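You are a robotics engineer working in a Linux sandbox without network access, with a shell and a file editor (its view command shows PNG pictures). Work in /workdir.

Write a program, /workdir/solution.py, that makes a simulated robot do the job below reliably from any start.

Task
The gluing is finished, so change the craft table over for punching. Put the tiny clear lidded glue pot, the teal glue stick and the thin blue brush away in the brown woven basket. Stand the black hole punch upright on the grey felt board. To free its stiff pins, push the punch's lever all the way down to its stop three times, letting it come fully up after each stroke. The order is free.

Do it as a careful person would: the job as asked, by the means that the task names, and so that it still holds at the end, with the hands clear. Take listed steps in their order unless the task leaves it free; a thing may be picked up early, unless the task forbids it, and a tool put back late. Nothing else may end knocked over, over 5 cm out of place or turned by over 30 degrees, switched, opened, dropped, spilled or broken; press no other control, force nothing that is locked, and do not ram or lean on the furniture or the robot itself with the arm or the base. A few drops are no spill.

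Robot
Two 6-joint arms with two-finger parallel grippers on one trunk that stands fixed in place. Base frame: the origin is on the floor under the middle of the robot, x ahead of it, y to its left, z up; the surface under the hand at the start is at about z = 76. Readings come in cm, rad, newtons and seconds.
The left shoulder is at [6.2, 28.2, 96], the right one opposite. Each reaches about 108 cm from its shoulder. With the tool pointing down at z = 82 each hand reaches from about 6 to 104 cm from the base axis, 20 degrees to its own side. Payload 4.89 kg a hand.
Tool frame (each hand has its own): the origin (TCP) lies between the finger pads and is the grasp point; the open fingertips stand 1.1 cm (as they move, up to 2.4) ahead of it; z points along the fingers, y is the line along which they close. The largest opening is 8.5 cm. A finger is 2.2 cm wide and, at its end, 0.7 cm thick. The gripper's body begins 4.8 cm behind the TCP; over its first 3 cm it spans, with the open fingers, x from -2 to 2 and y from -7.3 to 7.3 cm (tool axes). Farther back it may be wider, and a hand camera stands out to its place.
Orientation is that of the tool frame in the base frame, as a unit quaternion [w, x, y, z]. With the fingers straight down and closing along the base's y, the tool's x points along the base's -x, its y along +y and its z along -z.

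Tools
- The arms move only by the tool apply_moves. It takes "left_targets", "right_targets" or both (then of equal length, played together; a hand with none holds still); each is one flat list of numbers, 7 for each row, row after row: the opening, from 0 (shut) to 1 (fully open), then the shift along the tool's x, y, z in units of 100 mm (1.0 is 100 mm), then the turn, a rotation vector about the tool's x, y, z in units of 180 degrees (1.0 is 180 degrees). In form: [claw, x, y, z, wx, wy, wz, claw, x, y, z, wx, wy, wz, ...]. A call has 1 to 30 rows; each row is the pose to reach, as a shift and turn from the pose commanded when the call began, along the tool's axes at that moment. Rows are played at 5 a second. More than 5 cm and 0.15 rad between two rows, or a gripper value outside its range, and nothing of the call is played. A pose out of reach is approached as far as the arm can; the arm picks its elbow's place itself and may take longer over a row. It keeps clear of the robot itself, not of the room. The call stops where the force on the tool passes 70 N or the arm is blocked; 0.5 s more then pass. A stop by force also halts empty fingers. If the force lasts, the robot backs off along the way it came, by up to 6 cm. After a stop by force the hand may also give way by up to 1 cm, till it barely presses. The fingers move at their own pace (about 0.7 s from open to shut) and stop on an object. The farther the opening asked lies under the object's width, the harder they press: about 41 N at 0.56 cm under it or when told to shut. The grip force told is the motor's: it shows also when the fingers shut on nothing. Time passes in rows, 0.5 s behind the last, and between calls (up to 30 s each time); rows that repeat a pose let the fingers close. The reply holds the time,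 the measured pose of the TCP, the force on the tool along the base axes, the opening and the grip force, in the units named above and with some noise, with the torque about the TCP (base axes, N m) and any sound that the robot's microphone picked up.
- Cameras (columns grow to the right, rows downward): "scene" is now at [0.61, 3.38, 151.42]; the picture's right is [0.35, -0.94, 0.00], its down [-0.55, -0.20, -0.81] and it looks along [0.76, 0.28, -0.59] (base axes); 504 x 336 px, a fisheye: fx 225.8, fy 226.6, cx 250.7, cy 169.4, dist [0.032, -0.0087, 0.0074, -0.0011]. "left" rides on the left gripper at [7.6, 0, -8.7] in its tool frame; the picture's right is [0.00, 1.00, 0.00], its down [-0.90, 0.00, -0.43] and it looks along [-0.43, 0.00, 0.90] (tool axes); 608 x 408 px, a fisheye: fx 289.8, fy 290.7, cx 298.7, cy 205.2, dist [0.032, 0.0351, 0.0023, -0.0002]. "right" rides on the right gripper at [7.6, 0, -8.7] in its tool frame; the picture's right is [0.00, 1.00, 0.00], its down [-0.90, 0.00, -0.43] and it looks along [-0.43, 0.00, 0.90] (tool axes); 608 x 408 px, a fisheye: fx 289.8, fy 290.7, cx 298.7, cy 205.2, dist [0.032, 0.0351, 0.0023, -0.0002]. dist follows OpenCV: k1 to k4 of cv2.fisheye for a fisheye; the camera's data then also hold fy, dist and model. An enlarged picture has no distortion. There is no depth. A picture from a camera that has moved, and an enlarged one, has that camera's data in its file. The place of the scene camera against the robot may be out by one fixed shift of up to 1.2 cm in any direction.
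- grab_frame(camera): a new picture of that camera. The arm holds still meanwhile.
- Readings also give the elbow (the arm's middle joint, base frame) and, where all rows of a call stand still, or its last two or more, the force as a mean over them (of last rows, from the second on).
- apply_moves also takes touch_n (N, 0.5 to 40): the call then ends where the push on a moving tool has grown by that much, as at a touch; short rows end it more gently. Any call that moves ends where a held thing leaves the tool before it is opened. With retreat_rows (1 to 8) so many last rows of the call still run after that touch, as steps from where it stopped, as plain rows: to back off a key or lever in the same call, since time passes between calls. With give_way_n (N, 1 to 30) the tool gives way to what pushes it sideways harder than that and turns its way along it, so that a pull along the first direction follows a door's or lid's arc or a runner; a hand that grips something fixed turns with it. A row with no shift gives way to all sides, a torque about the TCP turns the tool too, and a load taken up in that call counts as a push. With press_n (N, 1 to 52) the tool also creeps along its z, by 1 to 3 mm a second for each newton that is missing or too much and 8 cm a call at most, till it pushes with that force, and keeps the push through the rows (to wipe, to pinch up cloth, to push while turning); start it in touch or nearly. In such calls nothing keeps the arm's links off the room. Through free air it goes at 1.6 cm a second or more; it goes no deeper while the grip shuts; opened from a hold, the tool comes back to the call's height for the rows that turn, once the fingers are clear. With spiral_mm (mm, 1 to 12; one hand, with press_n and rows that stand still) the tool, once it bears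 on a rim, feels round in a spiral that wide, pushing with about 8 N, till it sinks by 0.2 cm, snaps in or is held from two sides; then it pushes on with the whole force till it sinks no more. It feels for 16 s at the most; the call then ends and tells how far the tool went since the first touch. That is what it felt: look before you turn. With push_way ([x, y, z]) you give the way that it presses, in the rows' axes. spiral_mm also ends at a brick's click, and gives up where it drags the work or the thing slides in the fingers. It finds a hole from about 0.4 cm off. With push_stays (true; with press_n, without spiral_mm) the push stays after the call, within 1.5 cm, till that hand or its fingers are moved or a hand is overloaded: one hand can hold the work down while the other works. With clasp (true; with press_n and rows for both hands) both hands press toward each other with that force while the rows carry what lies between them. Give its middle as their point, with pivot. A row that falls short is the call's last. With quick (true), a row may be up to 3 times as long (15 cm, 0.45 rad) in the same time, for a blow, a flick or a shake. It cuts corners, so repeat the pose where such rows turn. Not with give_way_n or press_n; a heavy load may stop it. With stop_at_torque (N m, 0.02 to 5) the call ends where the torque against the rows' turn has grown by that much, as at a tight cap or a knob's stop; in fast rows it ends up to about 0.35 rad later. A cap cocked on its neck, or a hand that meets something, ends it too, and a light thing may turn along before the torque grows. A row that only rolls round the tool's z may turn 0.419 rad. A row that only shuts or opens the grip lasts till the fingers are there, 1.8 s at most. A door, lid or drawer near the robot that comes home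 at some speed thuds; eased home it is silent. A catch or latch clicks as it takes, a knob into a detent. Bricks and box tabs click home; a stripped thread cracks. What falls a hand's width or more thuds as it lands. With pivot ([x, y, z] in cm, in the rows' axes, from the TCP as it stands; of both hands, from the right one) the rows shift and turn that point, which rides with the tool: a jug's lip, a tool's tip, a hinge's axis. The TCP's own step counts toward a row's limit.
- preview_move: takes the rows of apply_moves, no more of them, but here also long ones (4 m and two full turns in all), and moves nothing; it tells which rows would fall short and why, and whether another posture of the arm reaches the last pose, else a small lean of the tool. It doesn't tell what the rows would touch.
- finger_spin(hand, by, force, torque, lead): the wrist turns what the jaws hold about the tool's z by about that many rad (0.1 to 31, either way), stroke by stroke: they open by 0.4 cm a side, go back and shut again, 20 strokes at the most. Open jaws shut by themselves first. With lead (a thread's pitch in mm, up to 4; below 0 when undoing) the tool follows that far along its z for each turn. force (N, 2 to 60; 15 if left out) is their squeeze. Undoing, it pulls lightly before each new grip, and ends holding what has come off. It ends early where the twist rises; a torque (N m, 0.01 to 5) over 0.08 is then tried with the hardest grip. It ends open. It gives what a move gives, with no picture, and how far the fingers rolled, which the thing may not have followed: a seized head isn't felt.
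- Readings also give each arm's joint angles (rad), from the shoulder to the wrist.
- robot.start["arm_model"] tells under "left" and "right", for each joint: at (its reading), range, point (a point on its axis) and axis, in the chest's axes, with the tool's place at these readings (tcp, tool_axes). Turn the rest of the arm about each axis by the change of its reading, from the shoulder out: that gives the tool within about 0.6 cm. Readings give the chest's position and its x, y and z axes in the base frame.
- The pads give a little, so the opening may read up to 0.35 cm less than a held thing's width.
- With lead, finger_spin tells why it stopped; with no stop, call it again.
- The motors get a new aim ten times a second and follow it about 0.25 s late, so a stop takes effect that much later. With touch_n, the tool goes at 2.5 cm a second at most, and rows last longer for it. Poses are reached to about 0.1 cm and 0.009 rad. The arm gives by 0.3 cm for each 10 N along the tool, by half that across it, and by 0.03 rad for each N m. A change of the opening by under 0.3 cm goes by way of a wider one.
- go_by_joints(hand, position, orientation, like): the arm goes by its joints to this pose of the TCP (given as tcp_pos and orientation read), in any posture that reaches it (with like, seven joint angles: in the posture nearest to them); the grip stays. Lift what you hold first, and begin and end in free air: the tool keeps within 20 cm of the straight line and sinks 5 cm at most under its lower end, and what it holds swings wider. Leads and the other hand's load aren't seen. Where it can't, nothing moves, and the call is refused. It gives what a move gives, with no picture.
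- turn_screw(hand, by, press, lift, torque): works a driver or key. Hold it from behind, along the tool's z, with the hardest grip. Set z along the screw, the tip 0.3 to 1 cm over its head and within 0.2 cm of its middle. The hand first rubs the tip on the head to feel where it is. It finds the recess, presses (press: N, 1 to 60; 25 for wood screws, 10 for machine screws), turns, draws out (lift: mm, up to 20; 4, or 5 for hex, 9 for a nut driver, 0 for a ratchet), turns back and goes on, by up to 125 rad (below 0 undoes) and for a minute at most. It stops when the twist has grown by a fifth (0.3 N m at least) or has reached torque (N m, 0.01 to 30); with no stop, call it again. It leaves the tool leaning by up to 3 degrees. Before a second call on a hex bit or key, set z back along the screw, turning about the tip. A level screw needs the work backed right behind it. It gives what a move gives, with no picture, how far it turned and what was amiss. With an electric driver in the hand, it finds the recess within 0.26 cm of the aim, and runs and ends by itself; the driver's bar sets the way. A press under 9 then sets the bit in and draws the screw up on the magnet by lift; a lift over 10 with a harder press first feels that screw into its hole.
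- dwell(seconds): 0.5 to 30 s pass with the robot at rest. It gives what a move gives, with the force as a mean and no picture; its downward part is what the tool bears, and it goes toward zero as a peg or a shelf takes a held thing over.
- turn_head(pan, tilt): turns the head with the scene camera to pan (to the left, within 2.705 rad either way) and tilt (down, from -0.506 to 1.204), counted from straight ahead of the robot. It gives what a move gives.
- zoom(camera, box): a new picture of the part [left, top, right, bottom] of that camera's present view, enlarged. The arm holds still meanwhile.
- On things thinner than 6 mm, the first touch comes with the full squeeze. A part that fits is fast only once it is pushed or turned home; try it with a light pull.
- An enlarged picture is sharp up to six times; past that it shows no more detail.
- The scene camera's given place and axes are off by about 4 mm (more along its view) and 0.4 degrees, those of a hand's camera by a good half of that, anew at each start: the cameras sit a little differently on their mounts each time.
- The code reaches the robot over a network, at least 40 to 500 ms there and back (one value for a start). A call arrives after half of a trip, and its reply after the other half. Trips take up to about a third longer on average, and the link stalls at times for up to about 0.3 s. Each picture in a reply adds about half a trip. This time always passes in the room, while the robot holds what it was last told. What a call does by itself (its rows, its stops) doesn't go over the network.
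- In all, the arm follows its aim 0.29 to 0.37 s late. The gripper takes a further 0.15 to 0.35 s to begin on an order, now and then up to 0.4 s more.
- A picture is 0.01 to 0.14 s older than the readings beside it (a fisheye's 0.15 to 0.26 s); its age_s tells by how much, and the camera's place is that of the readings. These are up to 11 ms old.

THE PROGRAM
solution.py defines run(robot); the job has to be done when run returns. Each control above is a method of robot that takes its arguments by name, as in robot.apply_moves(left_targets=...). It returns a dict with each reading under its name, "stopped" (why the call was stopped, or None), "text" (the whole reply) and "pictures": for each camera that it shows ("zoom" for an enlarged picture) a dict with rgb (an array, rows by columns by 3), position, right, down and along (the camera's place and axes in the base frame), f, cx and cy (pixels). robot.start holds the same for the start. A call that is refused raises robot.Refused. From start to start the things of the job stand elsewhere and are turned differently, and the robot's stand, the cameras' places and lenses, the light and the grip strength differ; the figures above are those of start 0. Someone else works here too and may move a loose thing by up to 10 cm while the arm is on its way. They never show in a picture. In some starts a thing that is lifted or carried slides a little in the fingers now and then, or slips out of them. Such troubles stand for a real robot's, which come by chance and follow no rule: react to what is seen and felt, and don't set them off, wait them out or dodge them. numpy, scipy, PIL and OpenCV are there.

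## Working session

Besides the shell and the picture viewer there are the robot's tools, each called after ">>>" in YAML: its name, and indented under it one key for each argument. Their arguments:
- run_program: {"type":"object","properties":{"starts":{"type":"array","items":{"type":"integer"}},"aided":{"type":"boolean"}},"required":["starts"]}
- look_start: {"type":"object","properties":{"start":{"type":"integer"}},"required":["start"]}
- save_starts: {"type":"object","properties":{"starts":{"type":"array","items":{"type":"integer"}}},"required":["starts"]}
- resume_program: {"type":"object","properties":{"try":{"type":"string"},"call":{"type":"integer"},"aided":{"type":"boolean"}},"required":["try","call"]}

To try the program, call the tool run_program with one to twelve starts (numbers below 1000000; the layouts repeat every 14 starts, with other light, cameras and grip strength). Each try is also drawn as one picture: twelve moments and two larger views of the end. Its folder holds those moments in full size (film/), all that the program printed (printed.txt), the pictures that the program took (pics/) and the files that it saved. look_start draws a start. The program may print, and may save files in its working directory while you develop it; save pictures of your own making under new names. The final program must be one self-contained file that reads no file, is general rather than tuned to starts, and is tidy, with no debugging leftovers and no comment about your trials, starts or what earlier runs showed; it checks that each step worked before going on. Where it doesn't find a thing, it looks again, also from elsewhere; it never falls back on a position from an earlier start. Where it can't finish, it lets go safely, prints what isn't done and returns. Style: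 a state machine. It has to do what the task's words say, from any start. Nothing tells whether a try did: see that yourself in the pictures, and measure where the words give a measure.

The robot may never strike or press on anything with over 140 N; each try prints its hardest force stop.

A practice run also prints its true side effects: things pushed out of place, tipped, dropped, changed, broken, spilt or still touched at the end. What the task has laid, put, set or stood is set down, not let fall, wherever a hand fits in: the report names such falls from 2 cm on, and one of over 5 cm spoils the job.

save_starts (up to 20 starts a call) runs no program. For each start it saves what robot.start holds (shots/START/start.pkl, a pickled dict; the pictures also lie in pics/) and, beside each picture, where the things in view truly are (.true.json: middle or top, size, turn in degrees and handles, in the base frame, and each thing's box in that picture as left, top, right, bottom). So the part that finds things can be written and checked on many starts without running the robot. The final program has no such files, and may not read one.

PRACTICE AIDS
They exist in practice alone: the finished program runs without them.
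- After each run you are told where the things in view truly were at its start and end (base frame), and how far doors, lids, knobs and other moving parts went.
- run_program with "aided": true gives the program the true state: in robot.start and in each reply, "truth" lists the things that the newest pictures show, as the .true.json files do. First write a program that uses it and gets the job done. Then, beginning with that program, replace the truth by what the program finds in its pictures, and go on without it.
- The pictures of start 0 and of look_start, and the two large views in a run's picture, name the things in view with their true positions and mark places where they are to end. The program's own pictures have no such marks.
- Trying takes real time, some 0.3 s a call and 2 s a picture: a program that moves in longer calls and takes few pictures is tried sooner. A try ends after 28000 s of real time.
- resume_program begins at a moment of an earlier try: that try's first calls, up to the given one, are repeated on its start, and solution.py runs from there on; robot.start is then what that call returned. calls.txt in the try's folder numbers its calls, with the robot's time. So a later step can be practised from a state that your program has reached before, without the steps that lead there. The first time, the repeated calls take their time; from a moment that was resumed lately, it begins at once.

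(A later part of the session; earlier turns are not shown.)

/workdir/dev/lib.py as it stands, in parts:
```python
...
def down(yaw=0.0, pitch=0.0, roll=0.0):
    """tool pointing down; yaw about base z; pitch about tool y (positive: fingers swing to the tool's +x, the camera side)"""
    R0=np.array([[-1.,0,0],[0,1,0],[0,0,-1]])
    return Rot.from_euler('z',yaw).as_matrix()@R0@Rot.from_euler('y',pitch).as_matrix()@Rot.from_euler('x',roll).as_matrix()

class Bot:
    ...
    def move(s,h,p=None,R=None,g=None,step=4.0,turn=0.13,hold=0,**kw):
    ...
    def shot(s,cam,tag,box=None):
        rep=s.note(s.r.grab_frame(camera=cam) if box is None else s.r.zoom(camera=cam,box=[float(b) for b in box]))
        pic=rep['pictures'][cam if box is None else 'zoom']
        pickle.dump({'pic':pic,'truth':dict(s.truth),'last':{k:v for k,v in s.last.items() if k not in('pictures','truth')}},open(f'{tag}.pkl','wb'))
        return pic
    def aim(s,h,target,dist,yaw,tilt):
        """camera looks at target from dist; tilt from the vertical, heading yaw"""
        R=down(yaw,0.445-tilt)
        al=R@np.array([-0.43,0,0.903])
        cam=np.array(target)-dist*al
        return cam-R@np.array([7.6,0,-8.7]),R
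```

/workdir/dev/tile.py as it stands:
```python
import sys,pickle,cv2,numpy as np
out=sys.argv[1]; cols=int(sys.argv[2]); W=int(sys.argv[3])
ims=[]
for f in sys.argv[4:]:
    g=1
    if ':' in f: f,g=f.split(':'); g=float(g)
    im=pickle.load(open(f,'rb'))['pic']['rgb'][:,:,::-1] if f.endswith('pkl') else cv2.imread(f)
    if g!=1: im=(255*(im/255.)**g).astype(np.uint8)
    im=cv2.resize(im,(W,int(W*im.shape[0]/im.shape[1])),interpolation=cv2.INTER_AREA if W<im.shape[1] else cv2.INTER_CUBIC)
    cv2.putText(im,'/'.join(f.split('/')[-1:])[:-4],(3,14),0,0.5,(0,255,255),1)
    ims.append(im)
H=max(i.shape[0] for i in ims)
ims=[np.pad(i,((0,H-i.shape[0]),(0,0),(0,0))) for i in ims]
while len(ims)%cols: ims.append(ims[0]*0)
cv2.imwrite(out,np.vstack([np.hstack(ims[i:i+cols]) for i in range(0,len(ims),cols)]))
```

View /workdir/dev/t.png

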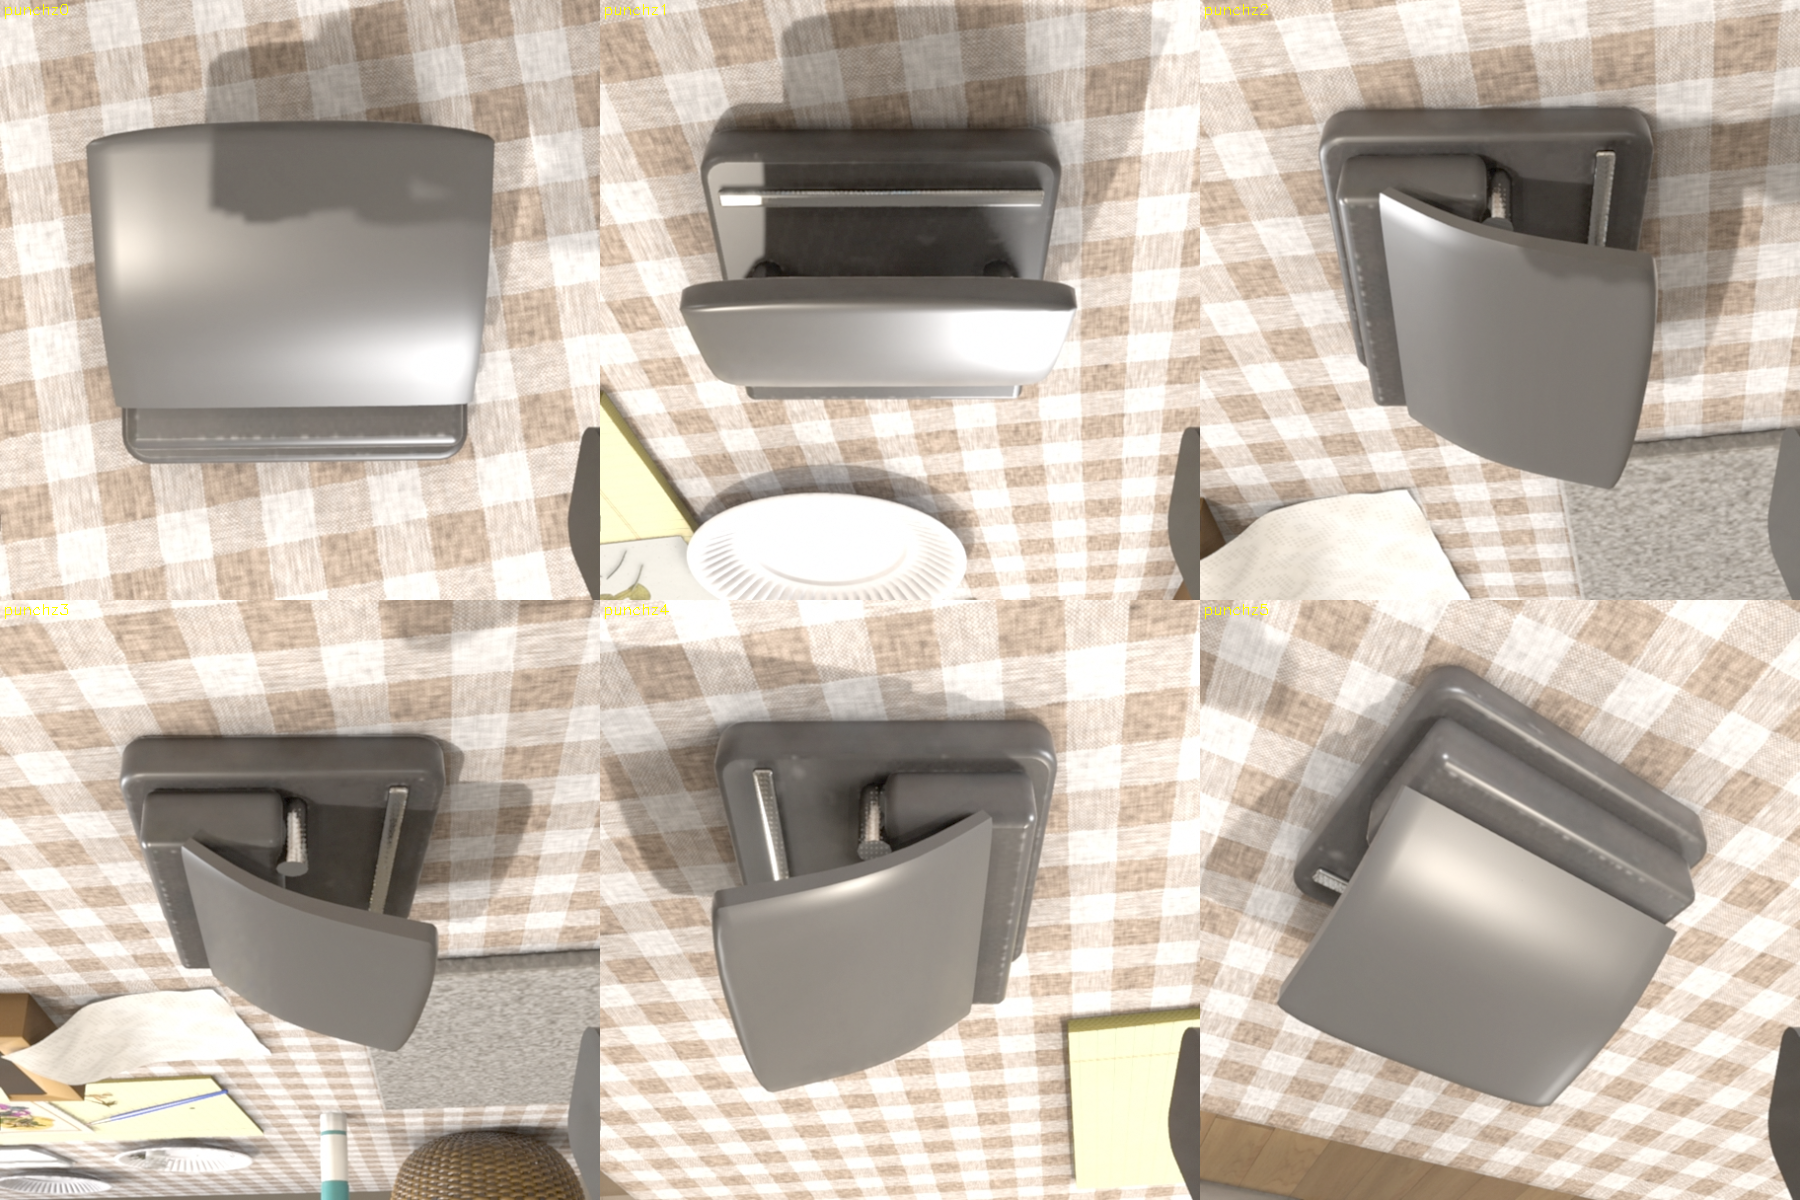

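View /workdir/dev/t2.png

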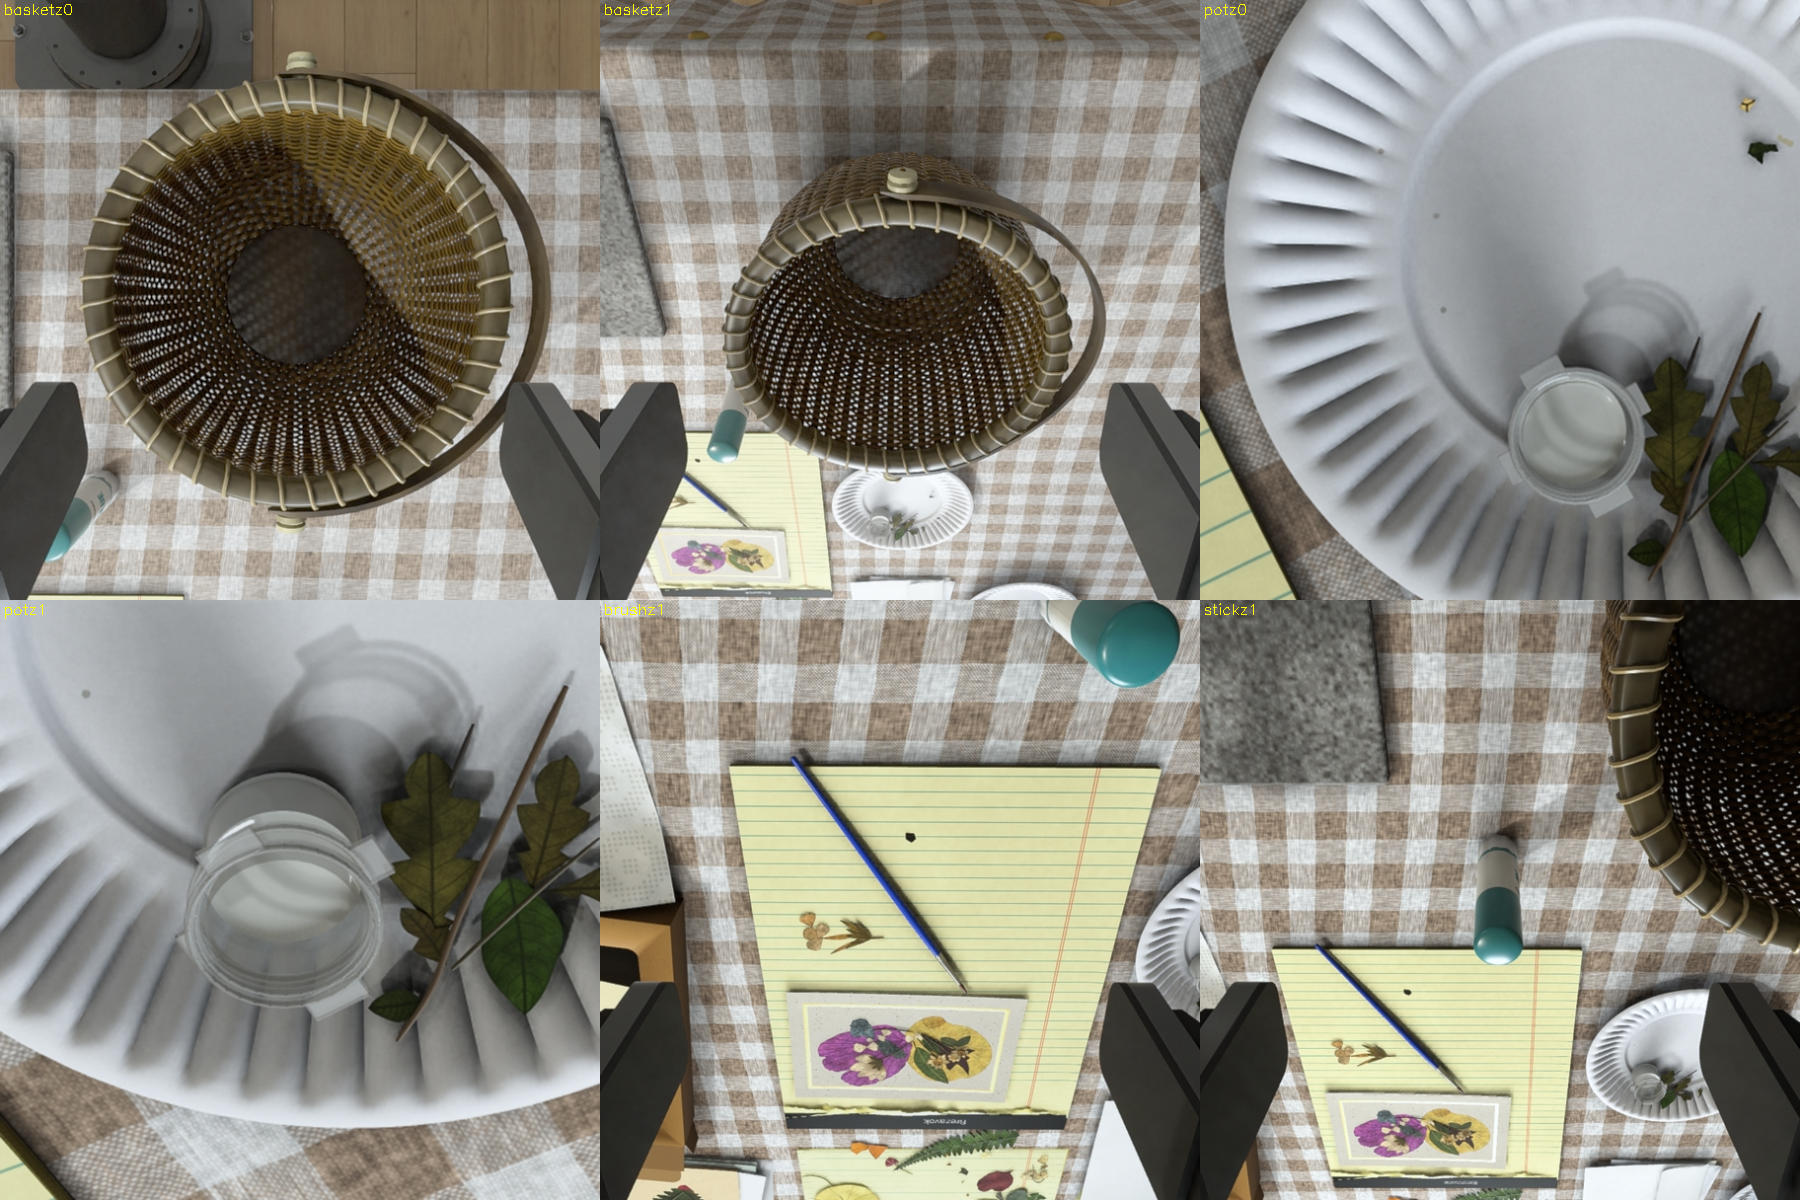

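```bash
cd /workdir; cat > dev/geo.py <<'E'
import numpy as np,pickle,cv2,math
def ray(pic,uv):
    uv=np.atleast_2d(np.array(uv,float))
    x=(uv[:,0]-pic['cx'])/pic['f']; y=(uv[:,1]-pic['cy'])/pic.get('fy',pic['f'])
    if pic.get('model')=='fisheye':
        rd=np.hypot(x,y); k=pic['dist']; t=rd.copy()
        for _ in range(8): t=rd/(1+k[0]*t**2+k[1]*t**4+k[2]*t**6+k[3]*t**8)
        s=np.sin(t)/np.maximum(rd,1e-9); d=np.stack([x*s,y*s,np.cos(t)],1)
    else: d=np.stack([x,y,np.ones_like(x)],1)
    d=d@np.array([pic['right'],pic['down'],pic['along']])
    return d/np.linalg.norm(d,axis=1,keepdims=True)
def proj(pic,P):
    P=np.array(P,float); c=(P-pic['position'])@np.array([pic['right'],pic['down'],pic['along']]).T
    if pic.get('model')=='fisheye':
        r=np.hypot(c[...,0],c[...,1]); t=np.arctan2(r,c[...,2]); k=pic['dist']
        s=t*(1+k[0]*t**2+k[1]*t**4+k[2]*t**6+k[3]*t**8)/np.maximum(r,1e-9)
    else: s=1/c[...,2]
    return np.stack([pic['cx']+pic['f']*c[...,0]*s,pic['cy']+pic.get('fy',pic['f'])*c[...,1]*s],-1)
def tri(obs):
    A=np.zeros((3,3));b=np.zeros(3)
    for pic,uv in obs:
        d=ray(pic,uv)[0];M=np.eye(3)-np.outer(d,d);A+=M;b+=M@pic['position']
    P=np.linalg.solve(A,b)
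    return P,max(np.linalg.norm(proj(p,P)-uv) for p,uv in obs)
def onz(pic,uv,z):
    d=ray(pic,uv); return pic['position']+d*((z-pic['position'][2])/d[:,2:3])
def L(f): return pickle.load(open(f,'rb'))['pic']
E
cat > dev/a1.py <<'E'
import sys; sys.path.insert(0,'dev')
from geo import *
Z=[L(f'runs/002_start0/punchz{i}.pkl') for i in range(6)]
def o(i,x,y): return Z[i],np.array([(x-600*(i%3))*608/600,(y-600*(i//3))*608/600])
a=math.radians(171.3); u=np.array([math.cos(a),math.sin(a),0]); v=np.array([-u[1],u[0],0]); c=np.array([59.5,-32.6,76])
def loc(P): return np.round([(P-c)@u,(P-c)@v,P[2]-76],2)
for name,obs in {
 'rear top corner A':[o(0,113,407),o(2,1381,194),o(3,182,846),o(4,970,1015),o(5,1672,932)],
 'rear top corner B':[o(0,473,403),o(2,1409,412),o(3,213,960),o(4,992,820),o(5,1408,788)],
 'rear bottom A':[o(2,1391,186),o(3,196,830)],
 'front top A':[o(0,88,147),o(2,1648,266),o(3,432,940),o(4,768,1090),o(5,1545,1105),o(1,682,309)],
 'front top B':[o(0,494,141),o(2,1613,487),o(3,397,1050),o(4,722,908),o(5,1279,1000),o(1,1076,308)],
 'front bot A':[o(2,1650,252),o(3,435,925),o(1,684,288)],
 'front bot B':[o(4,716,890),o(1,1074,286)],
 'pin top A':[o(3,292,866),o(2,1496,227)],
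 'bar A':[o(2,1605,153),o(3,398,789),o(1,722,199)],
 'block rear top A':[o(2,1341,197),o(3,143,843),o(5,1688,880),o(0,137,441)],
 'block rear top B':[o(4,1031,818),o(5,1446,754),o(0,455,437)],
 'block front bottom A':[o(2,1480,157),o(3,281,792)],
 'block rear bottom A':[o(2,1350,157),o(3,151,792)],
}.items():
    P,e=tri(obs); print(name,loc(P),round(e,1))
for z in(76,76.3,77.2): print(z,[loc(onz(*o(2,x,y),z)[0]) for x,y in[(1490,108),(1320,150),(1651,150),(1490,142)]])
print([loc(onz(*o(0,x,y),z)[0]) for x,y,z in[(290,122,83.5),(290,122,84),(290,405,80),(290,405,80.5),(290,461,77.2)]])
print([loc(onz(*o(4,x,y),76+z)[0]) for x,y,z in[(875,850,3.8),(875,850,4.2)]])
# lever side profile on the plane v=+5.3
for x,y in [(182,846),(215,870),(260,893),(320,915),(380,930),(432,940),(196,830),(240,864),(320,901),(380,915),(435,925)]:
    p,uv=o(3,x,y); d=ray(p,uv)[0]; t=(5.3-(p['position']-c)@v)/(d@v); print(loc(p['position']+t*d))
B=L('runs/002_start0/basketz0.pkl');B1=L('runs/002_start0/basketz1.pkl')
s=608/600
for nm,pts,z in [('rim outer',[(84,292),(510,292),(297,80),(297,507)],89.7),('rim inner',[(116,292),(479,292),(297,111),(297,474)],89.7),('floor',[(228,292),(366,292),(297,224),(297,363)],76.5)]:
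    print(nm,np.round(onz(B,np.array(pts)*s,z)[:,:2]-[49.6,31.1],2).tolist())
print(tri([(B,np.array([297,363])*s),(B1,np.array([297,297])*s)]))
E
python3 dev/a1.py
```

```text
rear top corner A [-2.97  5.42  3.93] 11.7
rear top corner B [-3.02 -5.17  3.63] 13.2
rear bottom A [-2.89  5.07  3.11] 1.9
front top A [4.3  5.37 7.06] 8.7
front top B [ 4.28 -5.26  7.06] 6.6
front bot A [4.27 5.47 6.49] 4.6
front bot B [ 4.58 -5.19  6.52] 3.5
pin top A [0.14 4.08 3.84] 0.4
bar A [3.55 5.22 1.66] 4.0
block rear top A [-4.36  4.76  3.22] 11.6
block rear top B [-4.08 -4.82  3.37] 4.7
block front bottom A [-0.27  5.08  1.71] 1.9
block rear bottom A [-4.33  5.13  1.72] 0.2
76 [array([-0.01,  5.74,  0.  ]), array([-5.64,  4.18,  0.  ]), array([5.31, 4.09, 0.  ]), array([-0.02,  4.45,  0.  ])]
76.3 [array([-0.01,  5.93,  0.3 ]), array([-5.56,  4.39,  0.3 ]), array([5.24, 4.3 , 0.3 ]), array([-0.02,  4.66,  0.3 ])]
77.2 [array([-0. ,  6.5,  1.2]), array([-5.33,  5.03,  1.2 ]), array([5.03, 4.94, 1.2 ]), array([-0.01,  5.28,  1.2 ])]
[array([4.71, 0.18, 7.5 ]), array([4.6 , 0.18, 8.  ]), array([-3.02,  0.3 ,  4.  ]), array([-2.95,  0.3 ,  4.5 ]), array([-5.23,  0.35,  1.2 ])]
[array([ 0.54, -3.84,  3.8 ]), array([ 0.51, -4.28,  4.2 ])]
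[-3.2   5.3   3.82]
[-2.16  5.3   4.65]
[-0.8   5.3   5.44]
[0.96 5.3  6.16]
[2.68 5.3  6.65]
[4.15 5.3  6.97]
[-2.8   5.3   3.25]
[-1.42  5.3   4.45]
[0.96 5.3  5.71]
[2.7  5.3  6.17]
[4.27 5.3  6.5 ]
rim outer [[-0.4, -10.4], [-0.38, 10.38], [-10.73, 0.01], [10.09, -0.01]]
rim inner [[-0.4, -8.83], [-0.38, 8.87], [-9.22, 0.01], [8.48, -0.01]]
floor [[-0.58, -4.88], [-0.57, 4.85], [-5.38, -0.01], [4.43, -0.02]]
(array([54.04186404, 31.07034583, 76.38633554]), np.float64(0.15821928667859966))
```

```bash
cd /workdir; cat >> dev/lib.py <<'E'

def tip(w): return 2.4-(5.67-math.sqrt(5.7**2-(w/2-0.6)**2))
def proj(pic,P):
    P=np.array(P,float); c=(P-pic['position'])@np.array([pic['right'],pic['down'],pic['along']]).T
    if pic.get('model')=='fisheye':
        r=np.hypot(c[...,0],c[...,1]); t=np.arctan2(r,c[...,2]); k=pic['dist']
        s=t*(1+k[0]*t**2+k[1]*t**4+k[2]*t**6+k[3]*t**8)/np.maximum(r,1e-9)
    else: s=1/c[...,2]
    return np.stack([pic['cx']+pic['f']*c[...,0]*s,pic['cy']+pic.get('fy',pic['f'])*c[...,1]*s],-1)
def watch(b,cam,tag,P,half):
    pic=b.shot(cam,'tmp'); uv=proj(pic,P); r=half*pic['f']/np.linalg.norm(np.array(P)-pic['position'])
    H,W=pic['rgb'].shape[:2]
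    return b.shot(cam,tag,[max(0,uv[0]-r),max(0,uv[1]-r),min(W,uv[0]+r),min(H,uv[1]+r)])
def brief(rep,h): return ' '.join(f"{k}={rep[h+'_'+k]}" for k in('tcp_pos','force','wrist_torque','gripper_width','finger_force'))
E
cat > dev/ex2.py <<'E'
def run(robot):
    b=Bot(robot); T=b.truth
    c=np.array(T['hole punch']['centre']); c[2]=76
    ax=np.array(T['hole punch lever']['axis']); ax/=np.linalg.norm(ax)
    v=ax; u=np.array([v[1],-v[0],0]); Z=np.array([0,0,1.])
    print(u,v)
    h='right'; al=math.radians(62)
    side=v if v[1]<0 else -v
    R=down(math.atan2(side[1],side[0]),al)
    tipc=c-1.8*u+3.2*side+2.95*Z
    p=tipc-R[:,2]*tip(5.3)
    b.move(h,[p[0],p[1]-8,100],R,g=7/8.5)
    rep=b.move(h,p-R[:,2]*7); print(rep['text'])
    lp,lR=b.aim('left',c+[0,-8,6],42,-0.6,0.9); b.move('left',lp,lR)
    watch(b,'left','w0',c+[0,-8,6],15)
    rep=b.move(h,p,step=1,touch_n=6,hold=2); print(brief(rep,h))
    b.shot(h,'h0')
    watch(b,'left','w1',c+[0,-4,4],9)
    rep=b.move(h,g=0,hold=3); print(brief(rep,h))
    b.shot(h,'h1'); print(T['hole punch'])
    rep=b.move(h,p+3*Z,step=0.8,hold=4); print(brief(rep,h))
    watch(b,'left','w2',c+[0,-4,6],9); print(T['hole punch'])
    rep=b.move(h,p+3*Z+[-8,10,0],step=1.5,hold=4); print(brief(rep,h))
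    b.shot(h,'h2');print(T['hole punch'])
    rep=b.move(h,p+3*Z,step=1.5,hold=4); print(brief(rep,h))
    rep=b.move(h,p-0.3*Z,step=0.4,touch_n=8); print(brief(rep,h))
    rep=b.move(h,g=7/8.5,hold=3); print(brief(rep,h))
    rep=b.move(h,p-R[:,2]*7,step=1.5)
    b.move(h,[p[0],p[1]-8,100],R)
    # press
    R=down(math.atan2(-u[1],-u[0]))
    q=c+3.3*u+Z*(7.4+2.4)
    b.move(h,[q[0],q[1],100],R,g=0)
    rep=b.move(h,q+Z*1.0,hold=3); print(brief(rep,h))
    for k in range(16):
        rep=b.move(h,q+Z*(0.7-0.3*k),hold=3); 
        b.shot(h,'tmp') if k%4==3 else None
        print(k,brief(rep,h),T['hole punch lever']['now'])
        if rep['stopped'] or rep[h+'_force'][2]>48 or rep[h+'_force'][2]<-48: break
    watch(b,'left','w3',c+[0,0,6],9); print(T['hole punch lever'])
    b.move(h,q+Z*5)
    b.move(h,[60,-20,100],down(0),g=0.35)
    lp,lR=b.aim('left',[60,-20,108],42,-math.pi/2,1.4); b.move('left',lp+[0,0,10],lR);b.move('left',lp,lR)
    watch(b,'left','g0',[58,-20,109],14)
    b.move(h,[60,-20,100],down(-math.pi/2),g=0.35)
    watch(b,'left','g1',[60,-20,109],14)
E
cat dev/lib.py dev/ex2.py > solution.py
```

```text
(no output)
```

>>> run_program:
  starts: [0]
  aided: true

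```text
start 0: the program ran to its end; ended at 65 s after 54 calls; force stops 0; side effects: none; picture: runs/003_start0/film.png
truly, at the start (base frame, cm): glue stick middle [63.4, 17.2, 80.8], turned 177.0 degrees; woven basket middle [49.6, 31.1, 83.3], turned -3.0 degrees; glue pot middle [84.1, 29.2, 77.2], turned -178.0 degrees; glue brush middle [78.3, 9.6, 76.6], turned 32.0 degrees; hole punch middle [59.5, -32.6, 77.9], turned -99.0 degrees; felt ironing board top [49.0, -4.0, 77.2], turned -90.0 degrees; hole punch lever middle [58.5, -32.4, 81.8], turned to -0.0 degrees (shut 0.0, open 16.0); basket handle middle [49.8, 38.3, 88.6], turned to 97.0 degrees (shut -97.0, open 97.0); felt ironing board middle [49.0, -4.0, 76.6], turned -90.0 degrees; paper towel middle [72.4, -9.6, 76.7], its own corners [[78.7, -2.5, 77.3], [65.4, -3.4, 76.2], [66.3, -16.8, 76.2], [79.0, -15.8, 79.2]], 98% lying open
truly, at the end (base frame, cm): glue stick middle [63.4, 17.2, 80.8], turned 177.0 degrees; woven basket middle [49.6, 31.1, 83.3], turned -3.0 degrees; glue brush middle [78.3, 9.6, 76.6], turned 32.0 degrees; hole punch middle [58.6, -34.6, 77.9], turned -98.0 degrees; felt ironing board top [48.1, -1.9, 77.2], turned -92.0 degrees; hole punch lever middle [57.5, -34.5, 81.8], turned to -0.0 degrees (shut 0.0, open 16.0); paper towel middle [72.4, -9.6, 76.7], its own corners [[78.7, -2.5, 77.3], [65.4, -3.4, 76.2], [66.3, -16.8, 76.2], [79.0, -15.8, 79.2]], 98% lying open; felt ironing board middle [48.1, -1.9, 76.6], turned -92.0 degrees; paper plate middle [81.2, -39.3, 76.7], turned 180.0 degrees; kraft card box middle [88.4, -11.7, 77.3], turned 171.0 degrees; mounting card middle [87.9, -11.7, 76.4], turned 172.0 degrees; embossed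 kraft card middle [90.5, -14.4, 78.9], turned 166.0 degrees; mounting card middle [87.8, -11.5, 76.2], turned 171.0 degrees; envelope middle [90.4, -12.2, 78.8], turned 164.0 degrees; basket handle middle [49.8, 38.3, 88.6], turned to 97.0 degrees (shut -97.0, open 97.0); phlox sprig middle [81.6, 6.6, 76.4], turned -180.0 degrees
truly, parts that move: hole punch lever turns from 0 (shut) to 16 (open) degrees: -0 at the start, -0 to -0 on the way, -0 at the end; basket handle turns from -97 (shut) to 97 (open) degrees: 97 at the start, 97 to 97 on the way, 97 at the end
wrist_torque=[0.0, -0.04, 0.03] gripper_width=7.0 finger_force=0.0
tcp_pos=[56.19, -32.12, 93.61] force=[-0.5, 0.6, -0.2] wrist_torque=[0.01, 0.01, 0.02] gripper_width=0.02 finger_force=29.6
0 tcp_pos=[56.18, -32.11, 93.62] force=[0.7, -0.1, -0.1] wrist_torque=[-0.03, -0.01, 0.05] gripper_width=0.02 finger_force=29.1 -0.0
1 tcp_pos=[56.18, -32.11, 93.61] force=[0.7, -0.5, 0.0] wrist_torque=[-0.04, 0.02, 0.02] gripper_width=0.02 finger_force=29.0 -0.0
2 tcp_pos=[56.18, -32.11, 93.61] force=[0.9, -0.2, 0.3] wrist_torque=[0.03, 0.0, 0.0] gripper_width=0.02 finger_force=29.3 -0.0
3 tcp_pos=[56.18, -32.11, 93.61] force=[1.0, -0.6, -0.6] wrist_torque=[0.02, 0.0, 0.0] gripper_width=0.02 finger_force=29.7 -0.0
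4 tcp_pos=[56.18, -32.11, 93.61] force=[0.6, -0.3, 0.1] wrist_torque=[0.02, 0.01, -0.02] gripper_width=0.02 finger_force=29.3 -0.0
5 tcp_pos=[56.18, -32.11, 93.61] force=[0.1, 0.2, 0.2] wrist_torque=[-0.03, 0.0, 0.02] gripper_width=0.02 finger_force=29.7 -0.0
6 tcp_pos=[56.18, -32.11, 93.61] force=[0.3, -0.2, -0.3] wrist_torque=[0.02, -0.03, -0.02] gripper_width=0.02 finger_force=29.5 -0.0
7 tcp_pos=[56.18, -32.11, 93.61] force=[0.2, -0.6, -0.8] wrist_torque=[0.02, 0.0, -0.01] gripper_width=0.02 finger_force=29.4 -0.0
8 tcp_pos=[56.18, -32.11, 93.61] force=[0.5, 0.1, 0.6] wrist_torque=[-0.02, 0.03, -0.02] gripper_width=0.02 finger_force=28.9 -0.0
9 tcp_pos=[56.18, -32.11, 93.61] force=[0.0, 1.0, 0.1] wrist_torque=[0.0, -0.01, -0.02] gripper_width=0.02 finger_force=29.2 -0.0
10 tcp_pos=[56.18, -32.11, 93.61] force=[0.4, -0.3, 0.0] wrist_torque=[0.02, -0.01, 0.03] gripper_width=0.02 finger_force=29.4 -0.0
11 tcp_pos=[56.18, -32.11, 93.61] force=[-0.1, 0.2, -0.9] wrist_torque=[0.01, 0.04, -0.01] gripper_width=0.02 finger_force=29.8 -0.0
12 tcp_pos=[56.18, -32.11, 93.61] force=[-0.7, 0.0, -0.1] wrist_torque=[0.01, 0.01, 0.02] gripper_width=0.02 finger_force=29.4 -0.0
13 tcp_pos=[56.18, -32.11, 93.61] force=[-0.2, 0.0, -0.3] wrist_torque=[0.0, -0.01, 0.02] gripper_width=0.02 finger_force=29.9 -0.0
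14 tcp_pos=[56.18, -32.11, 93.61] force=[0.1, 0.5, -0.2] wrist_torque=[-0.03, 0.02, -0.01] gripper_width=0.02 finger_force=29.3 -0.0
15 tcp_pos=[56.18, -32.11, 93.61] force=[0.0, 0.4, -0.5] wrist_torque=[-0.01, 0.0, 0.01] gripper_width=0.02 finger_force=29.4 -0.0
{'name': 'hole punch lever', 'centre': [57.5, -34.5, 81.8], 'handles': [[54.9, -34.1, 83.2]], 'moves': 'turns', 'axis': [-0.14, -0.99, 0.0], 'pivot': [61.4, -35.0, 79.4], 'now': -0.0, 'shut_open': [0.0, 16.0]}
```

```bash
cd /workdir; R=runs/003_start0; head -c 4200 $R/printed.txt | cut -c1-260; sed -n 14,30p $R/calls.txt | cut -c1-300;  python3 dev/tile.py dev/t.png 4 450 $R/w0.pkl $R/w1.pkl:0.6 $R/w2.pkl:0.6 $R/w3.pkl:0.6 $R/h0.pkl:0.6 $R/h1.pkl:0.6 $R/g0.pkl:0.6 $R/g1.pkl:0.6
```

```text
[-0.9887155   0.14980538  0.        ] [-0.14980538 -0.9887155   0.        ]
clock: 5.7
left_tcp_pos: [54.33, 29.17, 118.54]
left_orientation: [0.0, 0.0, 1.0, 0.0]
left_force: [-0.1, -0.6, 0.1]
left_wrist_torque: [0.0, 0.02, -0.01]
left_gripper_width: 8.52
left_finger_force: 0.1
left_joint angles: [-0.012, -0.019, 0.0, 1.48, 1.463, 1.571, -0.012]
left_elbow: [5.0, 41.24, 138.37]
right_tcp_pos: [59.74, -43.74, 83.41]
right_orientation: [-0.336, 0.649, 0.559, 0.393]
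right_force: [0.8, 0.2, 0.3]
right_wrist_torque: [-0.04, -0.02, 0.0]
right_gripper_width: 7.03
right_finger_force: 0.0
right_joint angles: [-0.67, 0.55, 0.0, 1.922, 1.716, 0.695, 0.681]
right_elbow: [23.9, -55.41, 131.96]
right joints allow a turn about the tool's z of: [2.269, -3.665]
chest position: [-0.0, 0.03, 96.0]
chest axes: [[1.0, 0.0, 0.0001], [0.0, 1.0, -0.0002], [-0.0001, 0.0002, 1.0]]
head pan, tilt: [0.353, 0.632]
tcp_pos=[60.54, -38.07, 79.78] force=[-0.2, 0.3, -0.4] wrist_torque=[-0.03, 0.0, -0.01] gripper_width=7.03 finger_force=0.0
tcp_pos=[60.5, -38.07, 79.8] force=[0.3, -0.4, 0.8] wrist_torque=[0.11, 0.28, 0.0] gripper_width=4.44 finger_force=40.6
{'name': 'hole punch', 'centre': [59.2, -32.4, 77.9], 'size': [11.5, 10.5, 3.8], 'yaw': -100.0, 'tilt': 0, 'foot_top_z': [76.0, 79.8]}
tcp_pos=[60.56, -37.66, 82.87] force=[0.1, 0.2, -3.6] wrist_torque=[-0.22, -0.05, 0.03] gripper_width=4.44 finger_force=40.8
{'name': 'hole punch', 'centre': [59.2, -32.1, 81.0], 'size': [11.5, 10.5, 3.8], 'yaw': -99.0, 'tilt': 0, 'foot_top_z': [79.1, 82.9]}
tcp_pos=[52.61, -27.94, 82.95] force=[0.6, -1.0, -1.0] wrist_torque=[0.02, -0.13, 0.0] gripper_width=4.54 finger_force=38.8
{'name': 'hole punch', 'centre': [51.4, -23.2, 79.3], 'size': [11.5, 10.5, 3.8], 'yaw': -104.0, 'tilt': 15, 'foot_top_z': [76.0, 82.6]}
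tcp_pos=[60.38, -37.69, 82.78] force=[-1.4, 1.1, 0.6] wrist_torque=[0.22, -0.12, 0.11] gripper_width=4.45 finger_force=34.6
STOP stopped in row 3 (right hand): the force on the tool changed by as much as was asked; the commanded pose now lies on the row's line, as far along as the tool got
tcp_pos=[60.41, -37.87, 82.51] force=[0.5, -0.9, -1.3] wrist_torque=[0.09, -0.2, -0.02] gripper_width=4.45 finger_force=34.5
tcp_pos=[60.49, -37.72, 82.51] force=[-0.7, -0.5, -0.9] wrist_torque=[0.0, -0.04, 0.03] gripper_width=7.0 finger_force=0.0
tcp_pos=[56.19, -32.12, 93.61] force=[-0.5, 0.6, -0.2] wrist_torque=[0.01, 0.01, 0.02] gripper_width=0.02 finger_force=29.6
0 tcp_pos=[56.18, -32.11, 93.62] force=[0.7, -0.1, -0.1] wrist_torque=[-0.03, -0.01, 0.05] gripper_width=0.02 finger_force=29.1 -0.0
1 tcp_pos=[56.18, -32.11, 93.61] force=[0.7, -0.5, 0.0] wrist_torque=[-0.04, 0.02, 0.02] gripper_width=0.02 finger_force=29.0 -0.0
2 tcp_pos=[56.18, -32.11, 93.61] force=[0.9, -0.2, 0.3] wrist_torque=[0.03, 0.0, 0.0] gripper_width=0.02 finger_force=29.3 -0.0
3 tcp_pos=[56.18, -32.11, 93.61] force=[1.0, -0.6, -0.6] wrist_torque=[0.02, 0.0, 0.0] gripper_width=0.02 finger_force=29.7 -0.0
4 tcp_pos=[56.18, -32.11, 93.61] force=[0.6, -0.3, 0.1] wrist_torque=[0.02, 0.01, -0.02] gripper_width=0.02 finger_force=29.3 -0.0
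5 tcp_pos=[56.18, -32.11, 93.61] force=[0.1, 0.2, 0.2] wrist_torque=[-0.03, 0.0, 0.02] gripper_width=0.02 finger_force=29.7 -0.0
6 tcp_pos=[56.18, -32.11, 93.61] force=[0.3, -0.2, -0.3] wrist_torque=[0.02, -0.03, -0.02] gripper_width=0.02 finger_force=29.5 -0.0
7 tcp_pos=[56.18, -32.11, 93.61] force=[0.2, -0.6, -0.8] wrist_torque=[0.02, 0.0, -0.01] gripper_width=0.02 finger_force=29.4 -0.0
8 tcp_pos=[56.18, -32.11, 93.61] force=[0.5, 0.1, 0.6] wrist_torque=[-0.02, 0.03, -0.02] gripper_width=0.02 finger_force=28.9 -0.0
9 tcp_pos=[56.18, -32.11, 93.61] force=[0.0, 1.0, 0.1] wrist_torque=[0.0, -0.01, -0.02] gripper_width=0.02 finger_force=29.2 -0.0
10 tcp_pos=[56.18, -32.11, 93.61] force=[0.4, -0.3, 0.0] wrist_torque=[0.02, -0.01, 0.03] gripper_width=0.02 finger_force=29.4 -0.0
11 tcp_pos=[56.18, -32.11, 93.61] force=[-0.1, 0.2, -0.9] wrist_torque=[0.01, 0.04, -0.01] gripper_width=0.02 finger_force=29.8 -0.0
12 tcp_pos=[56.18, -32.11, 93.61] force=[-0.7, 0.0, -0.1] wrist_torque=[0.01, 0.01, 0.02] gripper_width=0.02 finger_force=29.4 -0.0
13 tcp_pos=[56.18, -32.11, 93.61] for
14 19.3 s zoom
15 23.2 s apply_moves
16 23.4 s grab_frame
17 26.7 s apply_moves
18 28.1 s apply_moves
19 30.0 s apply_moves
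20 31.7 s apply_moves
21 33.4 s apply_moves
22 37.1 s apply_moves
23 38.4 s apply_moves
24 39.2 s apply_moves
25 40.1 s apply_moves
26 41.0 s apply_moves
27 41.9 s apply_moves
28 42.0 s grab_frame
29 43.0 s apply_moves
30 43.9 s apply_moves
```

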